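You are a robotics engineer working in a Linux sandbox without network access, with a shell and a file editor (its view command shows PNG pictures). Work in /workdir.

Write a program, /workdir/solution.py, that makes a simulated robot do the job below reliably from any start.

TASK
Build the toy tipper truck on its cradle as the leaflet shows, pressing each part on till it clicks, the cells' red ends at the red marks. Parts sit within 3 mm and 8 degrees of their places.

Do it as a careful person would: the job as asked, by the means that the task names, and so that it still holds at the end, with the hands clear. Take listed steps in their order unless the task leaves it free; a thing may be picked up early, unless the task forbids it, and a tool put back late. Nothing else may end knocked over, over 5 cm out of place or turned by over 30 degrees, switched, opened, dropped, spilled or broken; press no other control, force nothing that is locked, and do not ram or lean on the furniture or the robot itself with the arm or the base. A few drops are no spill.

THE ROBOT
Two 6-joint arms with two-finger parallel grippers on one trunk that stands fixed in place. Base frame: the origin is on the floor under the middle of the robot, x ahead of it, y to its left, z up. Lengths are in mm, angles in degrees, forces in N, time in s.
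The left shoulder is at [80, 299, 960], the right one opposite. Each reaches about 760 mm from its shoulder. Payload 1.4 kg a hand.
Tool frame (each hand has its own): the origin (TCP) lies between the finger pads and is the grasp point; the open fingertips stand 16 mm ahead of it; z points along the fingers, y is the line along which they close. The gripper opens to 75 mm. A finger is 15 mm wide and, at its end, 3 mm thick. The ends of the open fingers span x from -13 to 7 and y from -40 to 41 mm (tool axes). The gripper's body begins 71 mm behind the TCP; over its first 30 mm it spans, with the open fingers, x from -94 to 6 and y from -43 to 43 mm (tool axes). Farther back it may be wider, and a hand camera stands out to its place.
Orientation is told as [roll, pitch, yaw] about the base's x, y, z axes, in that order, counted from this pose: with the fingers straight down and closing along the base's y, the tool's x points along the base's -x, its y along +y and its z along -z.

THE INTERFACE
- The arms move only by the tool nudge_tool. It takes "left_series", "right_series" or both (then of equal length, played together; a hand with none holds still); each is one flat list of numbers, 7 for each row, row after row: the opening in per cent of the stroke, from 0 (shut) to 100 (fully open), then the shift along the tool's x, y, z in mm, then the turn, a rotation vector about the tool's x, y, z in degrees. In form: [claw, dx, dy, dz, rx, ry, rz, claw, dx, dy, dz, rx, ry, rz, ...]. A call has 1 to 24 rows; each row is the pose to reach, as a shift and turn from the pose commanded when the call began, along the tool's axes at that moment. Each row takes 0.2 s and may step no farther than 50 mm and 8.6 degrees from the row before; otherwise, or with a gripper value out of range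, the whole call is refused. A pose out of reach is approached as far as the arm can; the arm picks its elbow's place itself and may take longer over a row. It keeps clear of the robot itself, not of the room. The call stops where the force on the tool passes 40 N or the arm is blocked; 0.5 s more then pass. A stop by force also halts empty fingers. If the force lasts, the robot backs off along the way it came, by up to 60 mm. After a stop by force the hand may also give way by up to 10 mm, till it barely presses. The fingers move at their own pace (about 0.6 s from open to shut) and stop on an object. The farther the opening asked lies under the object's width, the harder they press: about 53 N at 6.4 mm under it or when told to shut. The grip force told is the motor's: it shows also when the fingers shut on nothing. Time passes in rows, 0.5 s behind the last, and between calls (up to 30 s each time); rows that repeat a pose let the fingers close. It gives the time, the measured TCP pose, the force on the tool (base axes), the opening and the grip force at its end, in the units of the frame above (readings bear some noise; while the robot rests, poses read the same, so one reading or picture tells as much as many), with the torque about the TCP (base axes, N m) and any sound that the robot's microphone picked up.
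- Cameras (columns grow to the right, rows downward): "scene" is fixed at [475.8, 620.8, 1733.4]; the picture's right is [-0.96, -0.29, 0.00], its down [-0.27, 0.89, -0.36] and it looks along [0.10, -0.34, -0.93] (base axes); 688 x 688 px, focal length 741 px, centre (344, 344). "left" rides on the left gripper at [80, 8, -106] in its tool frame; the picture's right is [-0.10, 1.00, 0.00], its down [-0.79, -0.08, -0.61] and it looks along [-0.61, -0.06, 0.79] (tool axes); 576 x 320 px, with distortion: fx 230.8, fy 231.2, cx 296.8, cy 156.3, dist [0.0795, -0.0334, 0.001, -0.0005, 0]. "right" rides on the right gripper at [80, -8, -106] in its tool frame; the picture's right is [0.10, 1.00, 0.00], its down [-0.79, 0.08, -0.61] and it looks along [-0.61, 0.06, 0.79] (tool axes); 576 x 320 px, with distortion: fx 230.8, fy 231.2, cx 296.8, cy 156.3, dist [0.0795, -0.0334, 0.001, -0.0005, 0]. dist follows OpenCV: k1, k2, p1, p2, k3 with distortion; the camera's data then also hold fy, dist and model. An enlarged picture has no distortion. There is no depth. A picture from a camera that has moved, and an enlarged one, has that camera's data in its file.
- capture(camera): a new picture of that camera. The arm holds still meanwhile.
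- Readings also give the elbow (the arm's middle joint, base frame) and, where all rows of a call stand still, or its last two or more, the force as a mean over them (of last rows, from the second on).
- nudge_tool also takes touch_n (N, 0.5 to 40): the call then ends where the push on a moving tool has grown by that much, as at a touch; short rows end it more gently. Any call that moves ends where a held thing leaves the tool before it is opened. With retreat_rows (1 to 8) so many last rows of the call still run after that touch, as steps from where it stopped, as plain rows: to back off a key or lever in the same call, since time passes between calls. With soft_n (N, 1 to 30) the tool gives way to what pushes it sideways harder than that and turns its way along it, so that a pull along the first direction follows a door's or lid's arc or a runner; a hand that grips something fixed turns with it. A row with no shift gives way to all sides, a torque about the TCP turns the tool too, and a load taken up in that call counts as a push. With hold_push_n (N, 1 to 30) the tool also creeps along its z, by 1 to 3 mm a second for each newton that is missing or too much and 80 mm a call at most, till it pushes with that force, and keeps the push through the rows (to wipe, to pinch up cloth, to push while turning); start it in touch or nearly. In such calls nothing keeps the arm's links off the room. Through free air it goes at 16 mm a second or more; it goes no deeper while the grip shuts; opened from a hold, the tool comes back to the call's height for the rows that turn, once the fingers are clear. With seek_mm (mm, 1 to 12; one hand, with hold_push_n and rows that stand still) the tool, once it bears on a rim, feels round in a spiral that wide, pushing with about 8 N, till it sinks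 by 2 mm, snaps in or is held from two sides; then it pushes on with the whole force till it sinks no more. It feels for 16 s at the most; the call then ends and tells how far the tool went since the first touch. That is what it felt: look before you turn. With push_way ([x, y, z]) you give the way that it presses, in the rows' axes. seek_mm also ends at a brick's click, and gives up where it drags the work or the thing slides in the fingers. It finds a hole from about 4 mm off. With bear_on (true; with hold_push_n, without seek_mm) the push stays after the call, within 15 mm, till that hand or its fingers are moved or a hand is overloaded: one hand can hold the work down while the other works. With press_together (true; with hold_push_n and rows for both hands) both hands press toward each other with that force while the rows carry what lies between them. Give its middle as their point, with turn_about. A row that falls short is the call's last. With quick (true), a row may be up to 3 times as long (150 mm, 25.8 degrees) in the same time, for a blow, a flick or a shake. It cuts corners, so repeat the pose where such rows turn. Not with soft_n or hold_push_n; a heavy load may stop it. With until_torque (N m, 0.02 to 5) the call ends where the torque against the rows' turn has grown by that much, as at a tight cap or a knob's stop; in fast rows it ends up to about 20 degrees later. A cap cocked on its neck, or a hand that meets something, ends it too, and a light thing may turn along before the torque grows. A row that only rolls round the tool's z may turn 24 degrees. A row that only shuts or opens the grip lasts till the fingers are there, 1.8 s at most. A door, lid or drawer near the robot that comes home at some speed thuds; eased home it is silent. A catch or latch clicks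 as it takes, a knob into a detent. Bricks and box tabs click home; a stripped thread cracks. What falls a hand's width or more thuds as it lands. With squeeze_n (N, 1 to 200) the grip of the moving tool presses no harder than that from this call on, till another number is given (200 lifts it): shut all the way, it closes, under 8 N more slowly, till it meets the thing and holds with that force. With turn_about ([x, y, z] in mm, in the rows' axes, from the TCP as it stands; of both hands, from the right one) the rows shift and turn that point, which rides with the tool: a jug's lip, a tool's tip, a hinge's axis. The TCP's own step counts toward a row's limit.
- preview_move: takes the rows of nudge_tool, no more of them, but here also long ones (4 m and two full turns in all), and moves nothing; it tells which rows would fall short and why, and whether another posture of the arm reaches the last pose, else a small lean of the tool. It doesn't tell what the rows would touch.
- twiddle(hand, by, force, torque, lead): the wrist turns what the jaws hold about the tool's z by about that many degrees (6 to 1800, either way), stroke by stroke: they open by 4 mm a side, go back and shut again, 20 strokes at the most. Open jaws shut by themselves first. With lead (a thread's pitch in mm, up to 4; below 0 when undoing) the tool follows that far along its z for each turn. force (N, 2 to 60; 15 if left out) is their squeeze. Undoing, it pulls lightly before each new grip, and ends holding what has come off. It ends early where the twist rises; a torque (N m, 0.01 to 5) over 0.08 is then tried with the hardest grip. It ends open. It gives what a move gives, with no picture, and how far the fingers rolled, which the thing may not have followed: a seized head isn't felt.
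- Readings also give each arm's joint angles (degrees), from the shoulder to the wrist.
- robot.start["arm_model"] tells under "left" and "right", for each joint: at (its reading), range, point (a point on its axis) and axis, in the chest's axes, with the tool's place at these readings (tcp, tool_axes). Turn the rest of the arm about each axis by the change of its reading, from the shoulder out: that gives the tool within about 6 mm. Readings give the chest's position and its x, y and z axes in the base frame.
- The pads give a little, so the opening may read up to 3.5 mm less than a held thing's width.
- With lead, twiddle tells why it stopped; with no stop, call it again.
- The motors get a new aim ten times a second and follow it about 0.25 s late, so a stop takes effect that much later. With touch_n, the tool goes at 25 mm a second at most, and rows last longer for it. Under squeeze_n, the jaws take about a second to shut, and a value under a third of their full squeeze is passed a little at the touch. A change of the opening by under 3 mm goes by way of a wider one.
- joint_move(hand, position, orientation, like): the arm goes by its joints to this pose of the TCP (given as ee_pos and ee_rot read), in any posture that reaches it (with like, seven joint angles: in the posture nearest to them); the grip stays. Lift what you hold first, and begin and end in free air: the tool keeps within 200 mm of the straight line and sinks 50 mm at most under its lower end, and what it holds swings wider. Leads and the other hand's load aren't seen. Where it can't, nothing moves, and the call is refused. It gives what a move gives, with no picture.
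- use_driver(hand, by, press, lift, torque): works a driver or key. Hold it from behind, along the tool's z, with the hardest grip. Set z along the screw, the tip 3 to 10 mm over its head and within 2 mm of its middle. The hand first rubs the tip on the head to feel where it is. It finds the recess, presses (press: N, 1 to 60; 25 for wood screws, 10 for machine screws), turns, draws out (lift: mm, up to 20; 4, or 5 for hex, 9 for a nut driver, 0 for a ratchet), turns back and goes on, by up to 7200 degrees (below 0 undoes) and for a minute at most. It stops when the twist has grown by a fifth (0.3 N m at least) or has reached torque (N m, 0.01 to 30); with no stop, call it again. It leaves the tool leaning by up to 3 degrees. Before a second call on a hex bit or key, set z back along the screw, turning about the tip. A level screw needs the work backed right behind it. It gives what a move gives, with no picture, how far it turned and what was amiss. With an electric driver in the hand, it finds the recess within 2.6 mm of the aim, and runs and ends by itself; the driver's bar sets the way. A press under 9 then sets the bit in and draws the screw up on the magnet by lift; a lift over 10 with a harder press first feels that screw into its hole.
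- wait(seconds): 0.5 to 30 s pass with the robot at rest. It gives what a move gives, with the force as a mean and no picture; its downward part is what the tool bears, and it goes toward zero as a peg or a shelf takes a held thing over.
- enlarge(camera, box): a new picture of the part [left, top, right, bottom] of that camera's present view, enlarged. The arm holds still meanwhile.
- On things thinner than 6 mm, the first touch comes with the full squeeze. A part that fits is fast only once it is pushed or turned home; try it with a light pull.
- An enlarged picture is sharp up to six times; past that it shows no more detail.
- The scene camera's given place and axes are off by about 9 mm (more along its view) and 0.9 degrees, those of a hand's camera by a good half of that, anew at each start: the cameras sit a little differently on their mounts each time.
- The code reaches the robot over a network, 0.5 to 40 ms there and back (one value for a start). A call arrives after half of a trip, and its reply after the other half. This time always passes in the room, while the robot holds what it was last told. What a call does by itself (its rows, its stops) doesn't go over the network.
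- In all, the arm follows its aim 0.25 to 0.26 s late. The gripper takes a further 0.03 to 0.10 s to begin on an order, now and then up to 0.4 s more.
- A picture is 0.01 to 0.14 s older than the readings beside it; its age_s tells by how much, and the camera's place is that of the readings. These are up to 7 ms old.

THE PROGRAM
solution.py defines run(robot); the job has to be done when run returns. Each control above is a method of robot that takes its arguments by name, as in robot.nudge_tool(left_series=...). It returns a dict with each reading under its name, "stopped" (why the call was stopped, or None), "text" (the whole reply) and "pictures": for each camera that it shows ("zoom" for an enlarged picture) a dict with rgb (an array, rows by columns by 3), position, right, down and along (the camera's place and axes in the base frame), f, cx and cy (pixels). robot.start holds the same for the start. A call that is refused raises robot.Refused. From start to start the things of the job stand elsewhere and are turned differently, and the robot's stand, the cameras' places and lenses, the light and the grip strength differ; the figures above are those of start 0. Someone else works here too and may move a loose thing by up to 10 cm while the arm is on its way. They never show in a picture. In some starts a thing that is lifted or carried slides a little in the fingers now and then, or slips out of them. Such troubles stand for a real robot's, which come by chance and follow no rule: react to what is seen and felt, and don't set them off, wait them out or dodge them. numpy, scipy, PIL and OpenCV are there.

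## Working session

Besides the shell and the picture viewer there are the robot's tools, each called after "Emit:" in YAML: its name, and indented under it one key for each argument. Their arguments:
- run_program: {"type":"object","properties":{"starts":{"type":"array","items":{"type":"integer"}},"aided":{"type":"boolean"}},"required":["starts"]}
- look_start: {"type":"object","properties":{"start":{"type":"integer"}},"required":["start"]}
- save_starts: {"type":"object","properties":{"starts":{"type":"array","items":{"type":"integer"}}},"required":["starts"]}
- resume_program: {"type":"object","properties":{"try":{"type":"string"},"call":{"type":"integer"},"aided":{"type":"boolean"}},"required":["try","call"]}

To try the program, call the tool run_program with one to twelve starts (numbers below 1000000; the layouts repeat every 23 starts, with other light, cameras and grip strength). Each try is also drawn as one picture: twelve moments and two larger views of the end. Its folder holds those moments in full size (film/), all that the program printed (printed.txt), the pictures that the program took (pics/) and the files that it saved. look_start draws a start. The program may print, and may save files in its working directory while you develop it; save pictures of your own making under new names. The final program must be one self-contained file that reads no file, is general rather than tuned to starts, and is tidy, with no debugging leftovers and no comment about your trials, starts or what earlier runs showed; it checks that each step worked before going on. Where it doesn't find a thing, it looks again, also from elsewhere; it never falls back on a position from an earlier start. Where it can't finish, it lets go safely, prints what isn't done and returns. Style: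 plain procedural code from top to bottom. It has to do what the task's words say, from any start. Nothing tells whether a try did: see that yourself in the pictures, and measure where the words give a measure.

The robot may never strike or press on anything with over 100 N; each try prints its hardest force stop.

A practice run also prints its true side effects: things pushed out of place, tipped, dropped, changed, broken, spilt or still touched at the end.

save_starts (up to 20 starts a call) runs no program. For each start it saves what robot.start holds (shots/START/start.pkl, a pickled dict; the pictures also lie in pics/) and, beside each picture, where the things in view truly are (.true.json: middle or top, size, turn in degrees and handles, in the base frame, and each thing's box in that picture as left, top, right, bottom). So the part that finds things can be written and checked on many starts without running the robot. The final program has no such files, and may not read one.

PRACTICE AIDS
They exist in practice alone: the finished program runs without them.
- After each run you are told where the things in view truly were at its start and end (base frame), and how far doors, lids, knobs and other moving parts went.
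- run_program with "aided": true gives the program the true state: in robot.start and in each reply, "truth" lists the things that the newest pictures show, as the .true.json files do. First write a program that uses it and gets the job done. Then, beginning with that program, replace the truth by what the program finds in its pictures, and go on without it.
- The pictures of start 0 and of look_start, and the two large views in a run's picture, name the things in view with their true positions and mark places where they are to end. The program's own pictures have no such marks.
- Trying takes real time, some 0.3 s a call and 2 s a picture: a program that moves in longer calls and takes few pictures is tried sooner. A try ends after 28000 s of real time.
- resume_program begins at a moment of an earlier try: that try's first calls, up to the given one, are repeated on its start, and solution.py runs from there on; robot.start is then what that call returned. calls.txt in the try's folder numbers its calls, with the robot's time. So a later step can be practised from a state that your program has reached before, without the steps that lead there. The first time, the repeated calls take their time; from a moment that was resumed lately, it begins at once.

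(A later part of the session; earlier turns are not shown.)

```bash
cd /workdir; awk '$1>=493 && $1<=506' runs/047_start211/trace.txt | cut -c1-200; echo; awk '$1>=462 && $1<=475' runs/047_start234/trace.txt | cut -c1-200; echo; grep -v '^  o' runs/047_start257/log.txt | sed -n '/CK wheel1 /,$p' | cut -c1-170 | grep -v 'press\[\|press_home' | head -50; echo; grep -h -B1 -A1 'let_go' runs/047_start200/log.txt runs/046_start12[4-7]/log.txt | grep -A1 let_go | grep 'opening [45]' | awk '{printf "%s ", $3}'
```

```text
494 settle<insert t 697.0 p [685.4, 191.4, 797.0] w 42.7 g 46.6 F [2.2, -0.9, -0.5] q [3.9, 67.4, 0.0, 52.4, 17.9, 59.3, -30.0] 
495 settle<insert t 698.7 p [686.3, 191.9, 795.9] w 42.7 g 46.4 F [1.6, 0.8, -1.2] q [3.9, 67.7, 0.0, 52.0, 18.2, 59.6, -30.2] 
496 press<g t 699.4 p [683.0, 194.6, 793.8] w 42.7 g 46.8 F [-0.7, -1.1, 0.1] q [3.6, 67.6, 0.0, 52.2, 18.9, 59.4, -30.2] 
497 press<g t 700.2 p [677.2, 200.1, 794.3] w 42.7 g 46.3 F [6.4, -3.1, -1.0] q [3.1, 65.8, 0.0, 55.6, 17.8, 59.2, -30.4] heard: snap
498 ease_off<let_go t 700.9 p [677.5, 199.3, 794.0] w 42.7 g 46.8 F [0.6, 0.0, 1.4] q [3.1, 65.9, 0.0, 55.6, 17.4, 58.8, -30.3] 
499 jaws<let_go t 702.1 p [676.8, 203.9, 792.4] w 49.6 g 5.8 F [1.4, -0.3, 0.9] q [2.9, 65.9, 0.0, 55.6, 17.9, 59.6, -30.4] 
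500 follow<glide t 703.0 p [679.3, 199.4, 792.8] w 49.3 g 5.8 F [-5.9, 2.5, 1.9] q [3.3, 68.9, 0.0, 48.4, 24.2, 59.7, -30.3] 
501 jaws<let_go t 703.8 p [679.4, 199.3, 793.1] w 49.3 g 5.7 F [-4.4, 0.8, 1.9] q [3.3, 68.9, 0.0, 48.3, 24.2, 59.6, -30.4] 
502 follow<rise t 705.1 p [673.8, 201.6, 821.9] w 49.5 g 5.3 F [0.0, 0.6, -1.7] q [3.3, 66.8, 0.0, 44.9, 31.8, 60.2, -30.7] 
504 follow<travel t 706.5 p [665.5, 206.4, 832.6] w 49.5 g 5.2 F [1.4, 0.1, -1.3] q [2.8, 58.6, 0.0, 60.4, 20.3, 60.0, -30.2] 
505 follow<travel t 711.1 p [294.6, 555.2, 964.2] w 48.4 g 0.0 F [1.3, 1.2, -0.4] q [-50.0, 16.5, 0.0, 88.5, 64.9, 82.7, -7.3] heard: pop
506 follow<travel t 713.1 p [155.2, 524.3, 996.2] w 48.4 g 0.1 F [0.4, 1.5, 0.5] q [-66.9, 3.7, 0.0, 97.1, 79.4, 90.2, 0.1] 

463 settle<insert t 674.6 p [683.8, 193.0, 793.5] w 42.5 g 46.5 F [2.9, -1.0, -0.7] q [2.4, 66.6, 0.0, 57.4, 10.7, 54.6, -26.1] 
464 press<g t 675.4 p [680.9, 197.3, 792.6] w 42.5 g 46.6 F [2.7, -0.9, 0.8] q [2.1, 66.0, 0.0, 58.7, 10.6, 54.7, -26.2] 
465 press<g t 676.1 p [678.2, 200.1, 793.0] w 42.5 g 46.5 F [6.3, -2.5, -0.1] q [1.8, 65.3, 0.0, 59.8, 10.6, 54.7, -26.5] 
466 press<g t 677.0 p [676.5, 201.9, 792.3] w 42.5 g 46.4 F [6.1, -5.5, 0.3] q [1.7, 65.0, 0.0, 60.5, 10.5, 54.5, -27.2] heard: snap
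467 ease_off<let_go t 677.8 p [677.4, 200.6, 793.4] w 42.5 g 46.4 F [4.3, -3.1, 0.3] q [1.7, 65.1, 0.0, 60.3, 10.4, 54.1, -27.3] 
468 jaws<let_go t 678.7 p [676.4, 205.7, 792.3] w 49.4 g 5.1 F [3.3, -2.3, 1.1] q [1.3, 65.2, 0.0, 59.8, 11.5, 54.4, -27.5] 
469 follow<glide t 679.6 p [678.9, 200.2, 792.5] w 49.4 g 4.9 F [-5.3, 2.1, 2.2] q [1.7, 67.5, 0.0, 54.1, 16.5, 54.3, -26.8] 
470 jaws<let_go t 680.4 p [679.0, 200.1, 792.7] w 49.4 g 5.4 F [-3.5, 1.0, 1.8] q [1.7, 67.5, 0.0, 54.1, 16.5, 54.3, -26.8] 
471 follow<rise t 681.7 p [672.9, 203.3, 819.2] w 49.4 g 4.1 F [0.3, 1.6, -2.5] q [1.7, 64.8, 0.0, 52.1, 23.6, 55.0, -27.2] 
473 follow<travel t 682.8 p [666.6, 205.6, 835.1] w 49.6 g 5.4 F [1.0, 1.5, -1.8] q [1.6, 63.9, 0.0, 49.0, 30.1, 55.6, -27.7] 
474 follow<travel t 687.3 p [334.0, 555.2, 959.4] w 48.4 g 0.0 F [0.4, -0.2, -0.1] q [-46.5, 21.8, 0.0, 82.7, 64.4, 79.9, -8.0] heard: pop
475 follow<travel t 689.4 p [157.5, 524.7, 995.8] w 48.4 g 0.0 F [0.5, 2.3, 1.5] q [-66.5, 3.9, 0.0, 97.0, 79.3, 90.3, 0.9] 

== CK wheel1 call 294 clock 429.4 real 791
 pose_askew[298] no 
 choose_grip[299] wheel at [188.   19.   27.5] h 1 up [0. 0. 1.]: N [-0. -4. -5.] az 90 tilt 40 lie None 
 grasp[304] False width 59.7  11s
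 choose_grip[304] wheel at [189.5  19.7  27.5] h 180 up [ 0. -0.  1.]: N [ 0.  -5.5 -3. ] az -90 tilt 52 lie None 
 grasp[319] True width 42.4 in hand [-0.1  0.  -1.8 -0.   0.2  0. ] q [ 27.7  42.1 111.6 -19.9  74.9 -11.6] 27s
 offer[338] 17 calls aside [0. 0. 0.] miss [ 0.3  1.   0.3 -0.  -0.2 -0.2] q [  5.   72.6  41.5  25.4  61.3 -30.3] 62s
 how_far_out[347] 14.8 
 offer[357] 7 calls aside [-0.3  0.   1.3] miss [-0.9 -0.  -0.4  0.1  0.2  0.3] q [  4.9  73.4  39.2  27.4  60.7 -30.8] 28s
 how_far_out[365] 13.8 
 offer[373] 5 calls aside [ 0.4  0.  -1.3] miss [ 0.2 -0.8 -0.1 -0.2 -0.2  0. ] q [  5.2  73.   40.9  25.7  60.8 -30.8] 16s
 how_far_out[382] 15.2 
 offer[392] 7 calls aside [-0.8  0.   2.5] miss [ 0.3  2.8  0.8  0.2  0.1 -0.5] q [  4.9  72.   41.8  26.1  61.2 -30.5] 21s
 how_far_out[399] 12.8 
 offer[412] 10 calls aside [1.2 0.  0.3] miss [ 0.2  0.9  0.4  0.1 -0.1  0.1] q [  5.1  72.3  41.8  25.8  60.9 -31. ] 34s
 how_far_out[419] 14.7 
 offer[427] 5 calls aside [-1.1  0.  -0.3] miss [-0.1  2.7  0.3  0.1 -0.1 -0. ] q [  4.8  72.4  41.9  25.6  60.8 -31. ] 14s
 how_far_out[436] 12.0 
 offer[453] 14 calls aside [ 0.7  0.  -2.5] miss [ 0.3 -2.1 -0.2 -0.2  0.   0.1] q [  5.2  73.4  40.4  25.7  61.4 -30. ] 51s
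 how_far_out[462] 16.3 
 go_in[474] off [0.1 0.9 1.9] 
 let_go[478] opening 56 
 lower_to[478] [189.8 -38.5  27.5  -0.2   1.5 179.7] 19s
 set_down[478] (0, 0) tool N [189.2 -30.1  67.7] az 90 tilt 52 35s
 choose_grip[478] wheel at [189.8 -38.4  27.5] h 180 up [-0.  0.  1.]: N [ 0.  -5.5 -3. ] az -90 tilt 56 lie None 
 grasp[497] True width 42.4 in hand [-0.  -0.   0.9 -0.   0.3  0. ] q [ 24.1  34.5 131.2 -34.1  71.8 -13.1] 32s
 offer[514] 15 calls aside [0. 0. 0.] miss [-0.9  1.2  1.2  0.4  0.3  0. ] q [  3.3  71.1  45.7  20.6  56.1 -27.4] 48s
  TRUE chassis [-0.4 -1.6 40.   0. ] 0 [('wheel', '[ 59.6 -36.7  10.    0. ]', 90), ('wheel', '[-62.   52.4  12.    1. ]', 89)]
== CK wheel1_516 call 516 clock 758.5 real 1412
FAILED wheel TimeoutError('cap')
 pose_askew[524] no 
 choose_grip[525] wheel at [267.9 -41.3  27.5] h 1 up [0. 0. 1.]: N [-0. -4. -5.] az 90 tilt 36 lie None 
 grasp[538] True width 42.5 in hand [-2.3 -0.  -1.2  0.  -0.1 -0. ] q [ 38.8  32.  117.    1.9  85.9  -6.4] 28s
 offer[550] 10 calls aside [0. 0. 0.] miss [ 0.8  1.5 -0.2  0.  -0.1  0.1] q [  2.4  50.5  79.4  19.6  74.2 -43.4] 38s
  [554] heard: snap
 let_go[559] opening 66 
  TRUE chassis [-0.4 -1.6 40.   0. ] 0 [('wheel', '[ 60.3 -36.   10.    0. ]', 90), ('wheel', '[-62.7 -37.4  10.    0. ]', 90)]
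== CK wheel2 call 560 clock 821.0 real 1527
 pose_askew[564] no 
 choose_grip[565] wheel at [267.7  19.4  27.5] h 2 up [0. 0. 1.]: N [-0. -4. -5.] az 90 tilt 28 lie (0, 0) 
 grasp[570] False width 59.7  11s
 choose_grip[570] wheel at [276.9  22.1  27.5] h 180 up [ 0. -0.  1.]: N [ 0.  -5.5 -4. ] az -90 tilt 56 lie None 
 grasp[578] True width 42.2 in hand [ 4.8 -0.   0.5 -0.   0.2  0. ] q [ 38.5  39.7 120.3 -31.9  83.6  -4.2] 12s
 offer[614] 34 calls aside [0. 0. 0.] miss [  5.1  -6.6 -12.7  -2.1  -1.8  -0.1] q [  3.6  69.2  48.4  16.7  56.6 -27.9] 99s
  [621] stopped in row 1 (left hand): the arm was blocked; the commanded pose is now the measured one
 how_far_out[622] 29.0 
 offer[654] 29 calls aside [-0.8  0.   1. ] miss [  5.1  -4.7 -11.3  -1.7  -1.6  -0.1] q [  3.5  69.3  48.   17.5  56.5 -28.1] 84s
  [662] stopped in row 1 (left hand): the arm was blocked; the commanded pose is now the measured one
 how_far_out[663] 33.1 
 offer[698] 32 calls aside [ 0.9  0.  -1. ] miss [  4.4  -6.6 -12.4  -2.1  -1.9   0.3] q [  3.7  68.8  49.6  16.   56.4 -28.2] 101s

48 49 48 
```

```bash
cd /workdir; F='press\[\|press_home\|go_in\|let_go\|lower_to\|pose_askew.*no\|changes\|look_over'; echo '#### 202'; grep -v '^  o' runs/047_start202/log.txt | sed -n '/CK chassis1 /,$p' | grep -v "$F" | cut -c1-200 | head -150
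```

```text
#### 202
== CK chassis1 call 90 clock 112.0 real 266
 choose_grip[95] axle at [  45.1 -183.     7. ] h 85 up [0. 0. 1.]: N [-6.   0.   8.5] az -0 tilt 28 lie None 
 grasp[105] True width 28.8 in hand [-1.7  0.  -0.4  0.  -0.1  0. ] q [ -1.7  28.4 122.    9.   69.  -45. ] 18s
  [108] stopped in row 10 (left hand): the held thing left the tool; the commanded pose is now the measured one
axle: the axle left the fingers
 spot_fallen[116] ['0.98 [  50. -163.    7.] [0. 0. 1.]', '0.96 [  50. -163.    7.] [0. 0. 1.]']
 spot_fallen[122] ['0.98 [  50. -163.    7.] [0. 0. 1.]', '0.96 [  50. -163.    7.] [0. 0. 1.]']
 make_sure[122] 1.66 [  48. -162.    7.] up [0. 0. 1.] 22s
  SEEK[122] axle lost False at [  48.  -161.8    7. ] up [0. 0. 1.] h 10 51s TRUE [((47.0, -163.0, 8.0), 134, 90)]
== CK seek123 call 123 clock 165.2 real 368
 choose_grip[123] axle at [  48.  -161.8    7. ] h 10 up [0. 0. 1.]: N [ 6.  -0.   8.5] az 180 tilt 28 lie None 
 grasp[132] True width 28.9 in hand [ 0.4  0.  -1.8  0.   0.1 -0. ] q [ 12.9  33.3 112.   21.6 116.8  67.3] 16s
 offer[148] 14 calls aside [0. 0. 0.] miss [ 1.  -0.2 -0.5 -0.4 -0.3  0.2] q [ 20.5  59.   49.   61.1 107.6  65.6] 47s
 how_far_out[152] 1.8 
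 review[158] lost False off [-0.5  0.   0.6 -0.2 -0.4  0.2] 
 poke[169] clicked False 19s
 review[172] lost False off [-0.5  0.2  0.7 -0.9 -0.   0.4] 
 poke[184] clicked False 22s
 review[187] lost False off [ 0.1 -0.8  1.9 -0.1  0.5 -0.1] 
 choose_grip[187] axle at [60.3 -0.3 51.9] h -169 up [-1. -0. -0.]: W N [54.2 -0.3 56.1] az 0 tilt -6 lie (0, 90) 
 grasp[195] True width 28.9 in hand [-0.8  0.  -1.7  0.  -0.4  0. ] q [  25.5   57.9   56.8   61.    96.7 -107.4] 17s
 set_down[210] (0, 90) tool N [  50.1 -176.6   52.7] az -120 tilt -6 38s
 choose_grip[210] axle at [  47.8 -182.1    8. ] h -120 up [-1.  0.  0.]: W N [  44.4 -188.     5.1] az 60 tilt 51 lie (0, 0) 
 grasp[220] True width 29.1 in hand [-2.9  0.   0.7  0.  -0.2 -0. ] q [-14.2  38.3 114.3  24.3  39.1 -85.7] 21s
 set_down[235] (0, 0) tool N [  48.2 -177.5   59.3] az -120 tilt -39 35s
 choose_grip[235] axle at [  47.8 -182.1    7. ] h 60 up [0. 0. 1.]: N [-6.   0.   8.5] az -0 tilt 28 lie None 
 grasp[245] True width 29.0 in hand [-0.5  0.  -2.1  0.   0.2  0. ] q [ -2.3  33.1 112.9  25.3  63.2 -72.8] 23s
 offer[255] 8 calls aside [0. 0. 0.] miss [ 0.3  0.1 -0.2 -0.2 -0.  -0. ] q [ 23.9  54.1  59.8  52.6 116.8  67.2] 29s
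 how_far_out[259] 2.0 
 review[265] lost False off [ 0.3 -0.5 -0.1 -0.  -1.6 -0.3] 
 poke[276] clicked False 17s
 review[279] lost False off [-0.7  0.2 -0.9  0.2 -1.7 -0.8] 
 poke[290] clicked False 15s
 review[293] lost False off [-1.4  0.5 -2.3  0.7 -1.7 -0.8] 
 choose_grip[293] axle at [58.7  0.7 47.7] h 21 up [-1. -0. -0.]: W N [52.9  0.7 52.3] az -1 tilt -10 lie (0, 90) 
 grasp[304] True width 28.9 in hand [-0.3  0.  -1.1  0.  -0.3  0. ] q [  27.3   56.4   61.2   57.2  101.3 -105.4] 22s
  TRUE chassis [-1.1 -0.8 40.  -1. ] 0 []
== CK axle0_312 call 312 clock 426.0 real 785
FAILED axle TimeoutError('cap')
 choose_grip[321] gearbox at [ -40.9 -178.6   11.6] h 91 up [0. 0. 1.]: N [-6.   0.  12.5] az -0 tilt 20 lie (0, 0) 
 grasp[331] True width 24.9 in hand [-0.9  0.   0.   0.  -0.1  0. ] q [ -7.   40.1  97.7  27.3  75.5 -46.9] 20s
 set_down[345] (0, 0) tool N [  59.9 -169.2   53.8] az -132 tilt 20 31s
 choose_grip[345] gearbox at [  47.8 -182.1   11.6] h -132 up [0. 0. 1.]: N [-1.   0.  12.5] az 180 tilt 48 lie None 
 grasp[357] True width 25.0 in hand [-2.4  0.  -0.1  0.   0.1  0. ] q [ -9.7  41.2 104.4  41.1  43.1 -98.2] 24s
 offer[369] 10 calls aside [0. 0. 0.] miss [ 0.3 -0.2 -2.2 -0.   0.   0.3] q [ 16.9  58.5  57.7  32.9 131.5  52.5] 38s
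  [371] heard: snap
  TRUE chassis [-1.1 -0.8 40.  -1. ] 0 [('gearbox', '[-61.4  -0.2   3.4   0. ]', 0)]
== CK gearbox1 call 375 clock 524.8 real 932
 choose_grip[380] wheel at [197.4 -41.8  27.5] h -2 up [0. 0. 1.]: N [-0. -4. -5.] az 90 tilt 32 lie None 
 grasp[390] True width 42.8 in hand [-1.8  0.  -0.1  0.   0.3  0. ] q [ 29.9  30.6 115.8   0.7  82.8 -10.7] 20s
FORCED DROP wheel above at [ 62.7 -60.3  54.7]
wheel: the wheel left the fingers
 spot_fallen[405] ['0.99 [ 68. -60.  22.] [0. 0. 1.]', '0.99 [ 68. -60.  22.] [0. 0. 1.]']
 spot_fallen[406] ['0.54 [187. -57.  27.] [0. 0. 1.]', '0.53 [208. -48.  27.] [0. 0. 1.]']
 spot_fallen[407] ['0.26 [166.  -6.  43.] [-0.   0.1  1. ]']
 spot_fallen[413] ['0.99 [ 68. -60.  22.] [0. 0. 1.]', '0.97 [ 68. -60.  22.] [0. 0. 1.]']
 make_sure[413] 1.95 [ 65. -58.  22.] up [0. 0. 1.] 22s
  SEEK[413] wheel lost False at [ 65.1 -58.3  22. ] up [0. 0. 1.] h -0 78s TRUE [((63.0, -60.0, 22.0), -1, 90), ((187.0, 19.0, 28.0), 0, 88), ((267.0, -43.0, 28.0), 0, 88), ((267.0, 18.0, 28.0), 0, 88
== CK seek414 call 414 clock 598.5 real 1068
 choose_grip[414] wheel at [ 65.1 -58.3  22. ] h -0 up [0. 0. 1.]: N [-0. -4. -5.] az 90 tilt 32 lie None 
 grasp[423] True width 42.5 in hand [-2.   0.  -1.4  0.  -0.1  0. ] q [ 12.1  37.8 105.1   7.1  73.7 -26.6] 12s
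 offer[433] 8 calls aside [0. 0. 0.] miss [-0.1  0.7 -0.1  0.2 -0.   0. ] q [ 11.6  35.  102.7  11.5  72.4 -27.1] 26s
 how_far_out[437] 6.4 
 offer[447] 7 calls aside [-0.2  0.   1.3] miss [ 0.8  0.9 -0.   0.2  0.1 -0.1] q [ 11.6  34.9 102.6  11.1  72.7 -25.8] 26s
 how_far_out[451] 6.6 
 offer[461] 7 calls aside [ 0.1  0.  -1.3] miss [ 1.1  1.   0.1  0.2 -0.2  0.2] q [ 11.9  35.1 103.   10.3  73.4 -25.5] 22s
 how_far_out[466] 4.2 
 review[474] lost True off [ 3.6  4.8  8.8 -1.6 -0.   1.7] 
 spot_fallen[479] ['1.23 [ 64. -82.   8.] [0. 1. 0.]', '1.22 [ 64. -82.   8.] [0. 1. 0.]']
 spot_fallen[480] ['0.55 [187. -57.  27.] [0. 0. 1.]', '0.54 [164. -49.  27.] [0. 0. 1.]']
 spot_fallen[481] ['0.38 [-98. -29.  79.] [-0.   0.5  0.9]', '0.36 [-78. -32.  78.] [-0.1  0.7  0.7]']
 spot_fallen[482] ['0.50 [ 45. -39.  74.] [0.  0.6 0.8]', '0.06 [ 62. -35.  51.] [-0.4 -0.   0.9]']
 spot_fallen[488] ['1.21 [ 64. -82.   8.] [0. 1. 0.]', '1.19 [ 64. -82.   8.] [0. 1. 0.]']
 make_sure[488] 2.06 [ 62. -81.   8.] up [0. 1. 0.] 27s
  SEEK[488] wheel lost False at [ 61.6 -81.5   8.2] up [0. 1. 0.] h -152 84s TRUE [((61.0, -81.0, 8.0), -21, 180), ((187.0, 19.0, 28.0), 0, 88), ((267.0, -43.0, 28.0), 0, 88), ((267.0, 18.0, 28.0), 0,
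== CK seek489 call 489 clock 710.8 real 1305
 choose_grip[489] wheel at [ 61.6 -81.5   8.2] h -152 up [0. 1. 0.]: W N [ 63.9 -85.9  10.7] az 118 tilt 15 lie (90, 0) 
 grasp[498] True width 42.2 in hand [ 0.7  0.   0.4 -0.   0.6 -0. ] q [14.5 44.6 89.6 28.6 89.8 -0.8] 15s
 set_down[512] (90, 0) tool N [  49.5 -179.7   54.3] az -126 tilt 16 30s
 choose_grip[512] wheel at [  47.8 -182.1    8.2] h -36 up [0. 1. 0.]: W N [  48.  -181.9    9. ] az 54 tilt 54 lie (0, 0) 
 grasp[525] True width 42.2 in hand [-1.5  0.  -0.3  0.  -0.7  0. ] q [-14.   42.7 105.7  38.3  37.6 -97.1] 28s
 set_down[539] (0, 0) tool N [  46.5 -181.3   69.3] az -138 tilt -37 34s
 choose_grip[539] wheel at [  47.8 -182.1   22. ] h 132 up [0. 0. 1.]: N [-0. -4. -5.] az 90 tilt 32 lie None 
 grasp[549] True width 42.7 in hand [ 0.1  0.  -1.7  0.   0.3  0. ] q [ 13.7  38.1 101.9  44.4 122.9 104.6] 19s
 offer[563] 12 calls aside [0. 0. 0.] miss [-1.   1.6  0.7  0.   0.1 -0. ] q [ 11.8  34.8 103.2  10.4  72.7 -25. ] 45s
 how_far_out[568] 4.4 
 review[576] lost True off [-6.2 -3.2  0.3  0.2  0.   0.1] 
 spot_fallen[581] ['0.57 [189. -56.  27.] [0. 0. 1.]', '0.56 [208. -48.  27.] [0. 0. 1.]']
 spot_fallen[582] ['0.96 [ 62. -36.  22.] [0. 0. 1.]', '0.96 [ 62. -36.  22.] [0. 0. 1.]']
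 spot_fallen[583] ['0.52 [-63. -10.  87.] [-0.1  0.7  0.7]', '0.34 [-95.   8.  80.] [0.  0.5 0.9]']
 spot_fallen[584] ['0.36 [166.  -2.  45.] [-0.   0.7  0.7]', '0.26 [170.   1.  55.] [-0.   0.7  0.7]']
 spot_fallen[590] ['0.95 [ 62. -36.  22.] [0. 0. 1.]', '0.95 [ 62. -36.  22.] [0. 0. 1.]']
 make_sure[590] 1.97 [ 58. -35.  22.] up [0. 0. 1.] 22s
  SEEK[590] wheel lost False at [ 58.  -35.3  22. ] up [0. 0. 1.] h 3 87s TRUE [((57.0, -36.0, 22.0), -177, 90), ((187.0, 19.0, 28.0), 0, 88), ((267.0, -43.0, 28.0), 0, 88), ((267.0, 18.0, 28.0), 0, 8
== CK seek591 call 591 clock 879.9 real 1615
 choose_grip[591] wheel at [ 58.  -35.3  22. ] h 3 up [0. 0. 1.]: N [ -0.  -10.5  -8.1] az 90 tilt 42 lie (0, 0) 
  TRUE chassis [-1.1 -0.9 40.   1. ] 0 []
== CK wheel0_597 call 597 clock 893.8 real 1626
FAILED wheel TimeoutError('cap')
 choose_grip[606] wheel at [197.2  19.4  27.5] h 180 up [0. 0. 1.]: N [ 0.  -5.5 -4. ] az -90 tilt 46 lie None 
 grasp[617] True width 42.7 in hand [ 0.6 -0.   0.6  0.  -0.3 -0. ] q [ 30.7  36.7 114.5 -19.5  79.9  -7.2] 21s
 offer[637] 18 calls aside [0. 0. 0.] miss [-0.3  0.9  0.8 -0.1  0.2 -0.1] q [  5.3  64.3  52.4  21.9  63.4 -26.4] 47s
  [641] heard: snap
  TRUE chassis [-0.4 -1.6 55.   1. ] 17 [('wheel', '[-61.4  37.9  27.   -0. ]', 74)]
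== CK wheel1 call 647 clock 965.1 real 1735
 pose_askew[651] ASKEW [ 2.4 12.2 43.   8.9 -1.3 -1. ] 
 grasp[660] True width 52.9 in hand [-0.1  0.  -1.2 -0.   0.  -0. ] q [ 20.6  50.9  69.7  37.9 110.8  66.5] 19s
 set_back[673] 13 calls 33s
 choose_grip[678] wheel at [280.8 -42.   27.5] h -1 up [0. 0. 1.]: N [-0. -4. -5.] az 90 tilt 32 lie None 
 grasp[683] False width 59.9  12s
 choose_grip[683] wheel at [267.6 -41.9  27.5] h -0 up [ 0. -0.  1.]: N [-0. -4. -5.] az 90 tilt 32 lie None 
 grasp[693] True width 42.6 in hand [-0.3  0.  -0.7  0.   0.1  0. ] q [ 41.8  28.7 118.9  -1.1  88.8   0.3] 17s
 offer[704] 9 calls aside [0. 0. 0.] miss [ 0.8  0.5  0.3 -0.2  0.  -0.2] q [ 12.1  35.5 101.   13.2  73.4 -26.1] 28s
FORCED DROP wheel seat at [ 59.1 -53.2  50.2]
 how_far_out[710] 6.9 
 offer[720] 7 calls aside [-0.2  0.   1.3] miss [ 0.2  0.6 -0.7  0.3  0.3 -0.1] q [ 11.9  33.3 101.5  13.7  72.7 -25.5] 20s
 how_far_out[724] 5.6 
 review[732] lost True off [ 2.4  4.2  3.8 -2.1 -0.   0.5] 
 spot_fallen[737] ['0.97 [ 51. -65.  36.] [-0.  1.  0.]', '0.96 [ 54. -63.  33.] [0. 1. 0.]']
 spot_fallen[738] ['0.63 [280. -38.  23.] [-0.1  0.8  0.6]', '0.61 [269. -56.  27.] [0. 0. 1.]']
 spot_fallen[739] ['0.14 [-36. -11.  89.] [-0.   0.7  0.7]', '-0.15 [44. 49. 21.] [0.  0.7 0.7]']
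 spot_fallen[740] ['0.10 [ 23. -17.  77.] [-0.1  0.7  0.7]']
 spot_fallen[746] ['0.43 [ 59. -73.  22.] [0. 0. 1.]', '0.40 [ 56. -75.  22.] [0. 0. 1.]']
 make_sure[746] 1.33 [ 54. -63.  33.] up [0. 1. 0.] 24s
 spot_fallen[751] ['0.42 [262. -44.  27.] [0. 0. 1.]', '0.32 [296. -47.  29.] [-0.   0.5  0.9]']
 make_sure[751] 1.06 [296. -47.  28.] up [-0.   0.3  1. ] 26s
  SEEK[751] wheel lost False at [ 54.4 -63.4  32.6] up [-0.  1. -0.] h -153 104s TRUE [((61.0, -58.0, 24.0), 12, 180), ((63.0, -69.0, 8.0), 151, 180), ((267.0, 18.0, 28.0), 0, 88)]
== CK seek752 call 752 clock 1130.5 real 2044
 choose_grip[752] wheel at [ 54.4 -63.4  32.6] h -153 up [-0.  1. -0.]: W N [ 54.2 -67.6  34.7] az 87 tilt 20 lie (90, 0) 
 grasp[760] True width 42.5 in hand [-2.9 -0.  -1.3 -0.  -0.  -0. ] q [ 14.3  44.1  87.4  29.8  79.5 -29.4] 16s
 set_down[773] (90, 0) tool N [  53.  -179.5   51.7] az -156 tilt 21 27s
 choose_grip[773] wheel at [  47.8 -182.1    8.2] h -36 up [0. 1. 0.]: W N [  48.  -181.9    9. ] az 54 tilt 54 lie (0, 0) 
 grasp[785] True width 42.7 in hand [-0.9  0.  -1.2  0.  -0.9  0. ] q [-13.8  42.  107.2  36.9  37.3 -96.5] 24s
 set_down[799] (0, 0) tool N [  47.3 -181.3   70.2] az -137 tilt -37 27s
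 choose_grip[799] wheel at [  47.8 -182.1   22. ] h 132 up [0. 0. 1.]: N [-0. -4. -5.] az 90 tilt 32 lie None 
 grasp[809] True width 42.5 in hand [ 0.2  0.  -1.1  0.   0.1  0. ] q [ 14.1  37.8 102.4  45.2 122.7 105.7] 16s
 offer[823] 12 calls aside [0. 0. 0.] miss [0.5 0.4 0.6 0.4 0.2 0.1] q [ 12.2  35.7 100.8  13.   73.5 -25.2] 36s
 how_far_out[827] 5.4 
 review[835] lost True off [ 1.  -0.4 -1.1  1.7  0.   0.4] 
 spot_fallen[840] ['0.63 [249. -47.  27.] [0. 0. 1.]', '0.62 [280. -65.  23.] [0.  0.8 0.6]']
 spot_fallen[841] ['0.87 [ 20. -50.  48.] [-0.  0.  1.]', '0.83 [ 21. -50.  42.] [ 0. -0.  1.]']
 spot_fallen[842] ['0.06 [-36. -11.  89.] [-0.   0.7  0.7]', '-0.15 [44. 49. 21.] [0.  0.7 0.7]']
 spot_fallen[843] ['0.43 [251.  -3.  48.] [0.  0.3 0.9]', '0.25 [252.  -2.  53.] [0.  0.8 0.5]']
 spot_fallen[849] ['0.23 [ 49. -45.  66.] [-0.   0.2  1. ]', '0.19 [ 45. -53.  61.] [0.  0.1 1. ]']
 make_sure[849] 1.11 [ 20. -50.  48.] up [ 0. -0.  1.] 23s
 spot_fallen[854] ['0.28 [295. -43.  27.] [0.  0.4 0.9]', '0.22 [292. -54.  27.] [-0.   0.2  1. ]']
 make_sure[854] 1.08 [255. -79.  24.] up [0.  0.5 0.9] 20s
 spot wheel 0.84 [ 25.3 -47.1] h -149
 spot wheel 0.89 [ 12.9 -54.5] h -149
 spot wheel 0.62 [253.   15.4] h 25
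```

```bash
cd /workdir; F='press\[\|press_home\|go_in\|let_go\|lower_to\|pose_askew.*no\|changes\|look_over\|spot_fallen\|== CK\|make_sure'; for s in 201 203; do echo "#### $s"; grep -v '^  o' runs/047_start$s/log.txt | sed -n '/CK gearbox1 /,$p' | grep -v "$F" | sed 's/, ((1[89][0-9].*//; s/, ((2[67][0-9].*//; s/ q \[.*//' | cut -c1-170 | head -64; done
```

```text
#### 201
 choose_grip[183] wheel at [188.8 -41.1  27.5] h -0 up [0. 0. 1.]: N [-0. -4. -5.] az 90 tilt 32 lie None 
 grasp[194] True width 42.8 in hand [-1.5  0.  -0.4  0.   0.4  0. ]
 offer[207] 11 calls aside [0. 0. 0.] miss [0.2 0.3 0.2 0.2 0.2 0.1]
FORCED DROP wheel seat at [ 59.3 -53.4  50.2]
wheel: the wheel left the fingers
  SEEK[226] wheel lost False at [ 59.4 -44.4  22. ] up [0. 0. 1.] h -1 78s TRUE [((59.0, -45.0, 22.0), 0, 90)]
 choose_grip[227] wheel at [ 59.4 -44.4  22. ] h -1 up [0. 0. 1.]: N [-0. -4. -5.] az 90 tilt 36 lie None 
wheel: the fingers didn't close on the wheel
 choose_grip[265] wheel at [ 61.1 -45.3  22. ] h -1 up [ 0. -0.  1.]: N [-0. -4. -5.] az 90 tilt 36 lie None 
wheel: the wheel isn't where it was
  SEEK[286] wheel lost False at [ 56.5 -84.7   8.2] up [-0.  1. -0.] h -150 67s TRUE [((56.0, -84.0, 8.0), 27, 180)]
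 choose_grip[287] wheel at [ 56.5 -84.7   8.2] h -150 up [-0.  1. -0.]: W N [ 59.5 -89.8   7.5] az 120 tilt 6 lie (90, 0) 
 grasp[296] True width 42.8 in hand [ 0.  -0.  -1.   0.   0.1  0. ]
 set_down[309] (90, 0) tool N [  11.7 -194.    48.9] az -114 tilt 6 32s
 choose_grip[309] wheel at [   9.8 -199.4    8.2] h -24 up [0. 1. 0.]: W N [   9.7 -199.6    5. ] az 66 tilt 51 lie (0, 0) 
 grasp[321] True width 42.7 in hand [-1.6  0.   0.7  0.  -0.3  0. ]
 set_down[335] (0, 0) tool N [  11.  -196.8   66.8] az -126 tilt -39 37s
 choose_grip[335] wheel at [   9.8 -199.4   22. ] h 144 up [0. 0. 1.]: N [-0. -4. -5.] az 90 tilt 32 lie None 
 grasp[346] True width 42.6 in hand [ 0.4  0.  -1.7  0.   0.3  0. ]
 offer[357] 9 calls aside [0. 0. 0.] miss [ 0.6  0.5 -0.1  0.1  0.1  0.1]
  [361] heard: snap
  TRUE chassis [-0.4 -1.6 40.   0. ] 0 [('wheel', '[ 59.6 -36.8  10.  180. ]', 90)]
 choose_grip[372] wheel at [188.9  19.3  27.5] h -0 up [0. 0. 1.]: N [-0. -4. -5.] az 90 tilt 32 lie None 
 grasp[377] False width 59.5  10s
 choose_grip[377] wheel at [187.5  19.1  27.5] h 180 up [ 0. -0.  1.]: N [ 0.  -5.5 -3. ] az -90 tilt 48 lie None 
 grasp[386] True width 42.2 in hand [-1.1  0.  -0.5  0.   0.4 -0. ]
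FORCED DROP wheel above at [-60.7  55.9  56.5]
wheel: the wheel left the fingers
  SEEK[409] wheel lost False at [-57.7  58.5  22. ] up [0. 0. 1.] h -179 63s TRUE [((-59.0, 57.0, 22.0), 1, 90)]
 choose_grip[410] wheel at [-57.7  58.5  22. ] h -179 up [0. 0. 1.]: N [ 0.  -5.5 -3. ] az -90 tilt 42 lie (0, 0) 
wheel: the fingers didn't close on the wheel
 choose_grip[452] wheel at [-57.7  58.5  22. ] h -179 up [0. 0. 1.]: N [ 0.  -5.5 -3. ] az -90 tilt 42 lie (0, 0) 
 grasp[491] True width 40.4 in hand [5.5 0.  1.  0.  0.8 0. ]
 lift[493] drawn out 
 set_down[506] (0, 0) tool N [189.7 -32.6  74.9] az 90 tilt 42 30s
 choose_grip[506] wheel at [190.4 -42.8  27.5] h -180 up [-0.  0.  1.]: N [ 0.  -5.5 -3. ] az -90 tilt 48 lie None 
 grasp[520] True width 42.8 in hand [-1.6  0.   0.6  0.   0.  -0. ]
 offer[543] 21 calls aside [0. 0. 0.] miss [ 0.2  0.9  0.8  0.3  0.2 -0.1]
  [546] heard: snap
  TRUE chassis [ 1.8 -6.6 54.   1. ] 16 [('wheel', '[ 57.6 -34.9  -5.  179. ]', 105), ('wheel', '[-61.4  37.9  25.   -0. ]', 75)]
 pose_askew[557] ASKEW [ -4.4 -26.3  43.    9.4  -0.8   6.7] 
 grasp[567] True width 53.1 in hand [-1.3  0.  -1.1  0.  -0.3  0. ]
the hand can't reach there
the hand can't reach there
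the hand can't reach there
FAILED wheel Trouble("the hand can't reach there")
the hand can't reach there
Not fitted: cell, cell, cover, wheel, wheel, cab, bed, beacon
#### 203
 choose_grip[202] wheel at [188.6 -41.1  27.5] h -180 up [0. 0. 1.]: N [ 0.  -5.5 -3. ] az -90 tilt 50 lie None 
 grasp[207] False width 60.1  12s
 choose_grip[207] wheel at [189.3 -42.9  27.5] h 0 up [-0. -0.  1.]: N [-0. -4. -5.] az 90 tilt 32 lie None 
 grasp[216] True width 42.5 in hand [-1.9  0.  -0.3  0.  -0.   0. ]
FORCED DROP wheel way at [125.2 -41.2  88.2]
wheel: the wheel left the fingers
  SEEK[237] wheel lost False at [  60.4 -124.6    8.3] up [ 0. -1.  0.] h -145 54s TRUE [((61.0, -125.0, 8.0), 139, 0)]
 choose_grip[238] wheel at [  60.4 -124.6    8.3] h -145 up [ 0. -1.  0.]: W N [  60.5 -124.8    5. ] az 125 tilt 51 lie (0, 0) 
 grasp[249] True width 42.6 in hand [-0.7  0.  -0.4  0.  -0.4  0. ]
 set_down[265] (0, 0) tool N [  77.3 -161.1   65.4] az -114 tilt -39 38s
 choose_grip[265] wheel at [  77.6 -164.9   22. ] h -24 up [0. 0. 1.]: N [-0. -4. -5.] az 90 tilt 32 lie None 
 grasp[279] True width 42.4 in hand [-1.3  0.  -2.   0.  -0.2  0. ]
 offer[288] 7 calls aside [0. 0. 0.] miss [ 0.9  1.2  0.1 -0.1  0.2 -0.3]
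  [291] heard: snap
  TRUE chassis [-0.4 -1.6 40.   0. ] 0 [('wheel', '[ 59.6 -36.7  10.   -1. ]', 90)]
 choose_grip[302] wheel at [188.5  19.1  27.5] h 0 up [0. 0. 1.]: N [-0. -4. -5.] az 90 tilt 36 lie None 
 grasp[307] False width 59.5  9s
 choose_grip[307] wheel at [187.7  17.8  27.5] h 180 up [ 0. -0.  1.]: N [ 0.  -5.5 -3. ] az -90 tilt 50 lie None 
 grasp[316] True width 42.7 in hand [-1.6  0.  -0.1  0.   0.3 -0. ]
FORCED DROP wheel way at [64.  62.2 95.7]
wheel: the wheel left the fingers
  SEEK[342] wheel lost False at [66.2 48.1 19.4] up [-0.1  0.8  0.6] h 9 104s TRUE [((66.0, 47.0, 19.0), 2, 35)]
 choose_grip[343] wheel at [66.2 48.1 19.4] h 9 up [-0.1  0.8  0.6]: W N [66.  49.5 19.5] az 99 tilt 24 lie (0, 0) 
 grasp[354] True width 42.6 in hand [-1.2  0.  -1.   0.   0.3 -0. ]
 lift[356] drawn out 
 set_down[370] (0, 0) tool N [  77.6 -163.8   66. ] az -126 tilt -32 38s
 choose_grip[370] wheel at [  77.6 -164.9   22. ] h 144 up [0. 0. 1.]: N [ 0.  -5.5 -3. ] az -90 tilt 50 lie None 
 grasp[376] False width 60.5  12s
 choose_grip[376] wheel at [  76.9 -165.3   22. ] h -36 up [0. 0. 1.]: N [-0.  4. -5.] az -90 tilt 20 lie (0, 0) 
 grasp[389] True width 42.4 in hand [-1.3 -0.  -0.7  0.   0.2  0. ]
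 set_down[403] (0, 0) tool N [187.9 -46.4  64. ] az 90 tilt 19 33s
 choose_grip[403] wheel at [189.1 -42.4  27.5] h -180 up [-0.  0.  1.]: N [ 0.  -5.5 -3. ] az -90 tilt 50 lie None 
 grasp[412] True width 42.4 in hand [-2.3  0.   0.3  0.  -0.  -0. ]
wheel: the truck doesn't show as it should
wheel: the truck doesn't show as it should
wheel: the truck doesn't show as it should
 set_down[443] (0, 0) tool N [187.  -35.1  67.5] az 90 tilt 50 31s
  TRUE chassis [ 1.1  0.2 44.  -6. ] 8 [('wheel', '[ 59.5 -36.7   5.   24. ]', 98)]
 pose_askew[448] ASKEW [ 2.   3.2 43.   7.5 -0.7 -6.2] 
the chassis isn't where it was
 choose_grip[469] wheel at [189.1 -42.4  27.5] h -180 up [-0.  0.  1.]: N [ 0.  -5.5 -3. ] az -90 tilt 50 lie None 
 grasp[480] True width 42.4 in hand [-1.2  0.  -0.4  0.   0.2 -0. ]
wheel: the truck doesn't show as it should
wheel: the truck doesn't show as it should
wheel: the truck doesn't show as it should
 set_down[512] (0, 0) tool N [187.9 -34.5  66.9] az 90 tilt 50 37s
  TRUE chassis [-19.5  17.4  48.    2. ] 4 [('wheel', '[ 59.8 -37.3  14.  -13. ]', 86)]
 pose_askew[517] ASKEW [-16.6  18.9  43.   -3.8  -1.7   1.9] 
FAILED wheel TimeoutError('cap')
 pose_askew[525] ASKEW [-16.7  18.9  43.   -3.8  -1.7   1.9] 
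the chassis isn't where it was
 pose_askew[550] ASKEW [-3.5  5.9 43.   5.3  1.9 -6.9] 
the chassis was moved
 choose_grip[592] wheel at [269.1 -41.1  27.5] h -180 up [0. 0. 1.]: N [ 0.  -5.5 -3. ] az -90 tilt 50 lie None 
 grasp[597] False width 59.9  9s
 choose_grip[597] wheel at [268.7 -42.   27.5] h -0 up [-0. -0.  1.]: N [-0. -4. -5.] az 90 tilt 36 lie None 
 grasp[606] True width 42.5 in hand [-0.3 -0.  -1.   0.  -0.2 -0. ]
FORCED DROP wheel near at [-47.7 -66.   62.5]
wheel: the wheel left the fingers
  SEEK[631] wheel lost False at [ -46.6 -104.     8.2] up [-0.  1. -0.] h -137 53s TRUE [((-48.0, -104.0, 8.0), 1, 180), ((46.0, -49.0, 47.0), 12, 102)
 choose_grip[632] wheel at [ -46.6 -104.     8.2] h -137 up [-0.  1. -0.]: W N [ -43.5 -107.4   10.4] az 133 tilt 18 lie (90, 0) 
 grasp[640] True width 42.1 in hand [-1.4  0.  -0.4 -0.   0.5 -0. ]
 set_down[653] (90, 0) tool N [  72.2 -167.5   52.6] az 18 tilt 19 32s
 choose_grip[653] wheel at [  77.6 -164.9    8.2] h 108 up [0. 1. 0.]: W N [  77.8 -164.8    9. ] az -162 tilt 51 lie (0, 0) 
```

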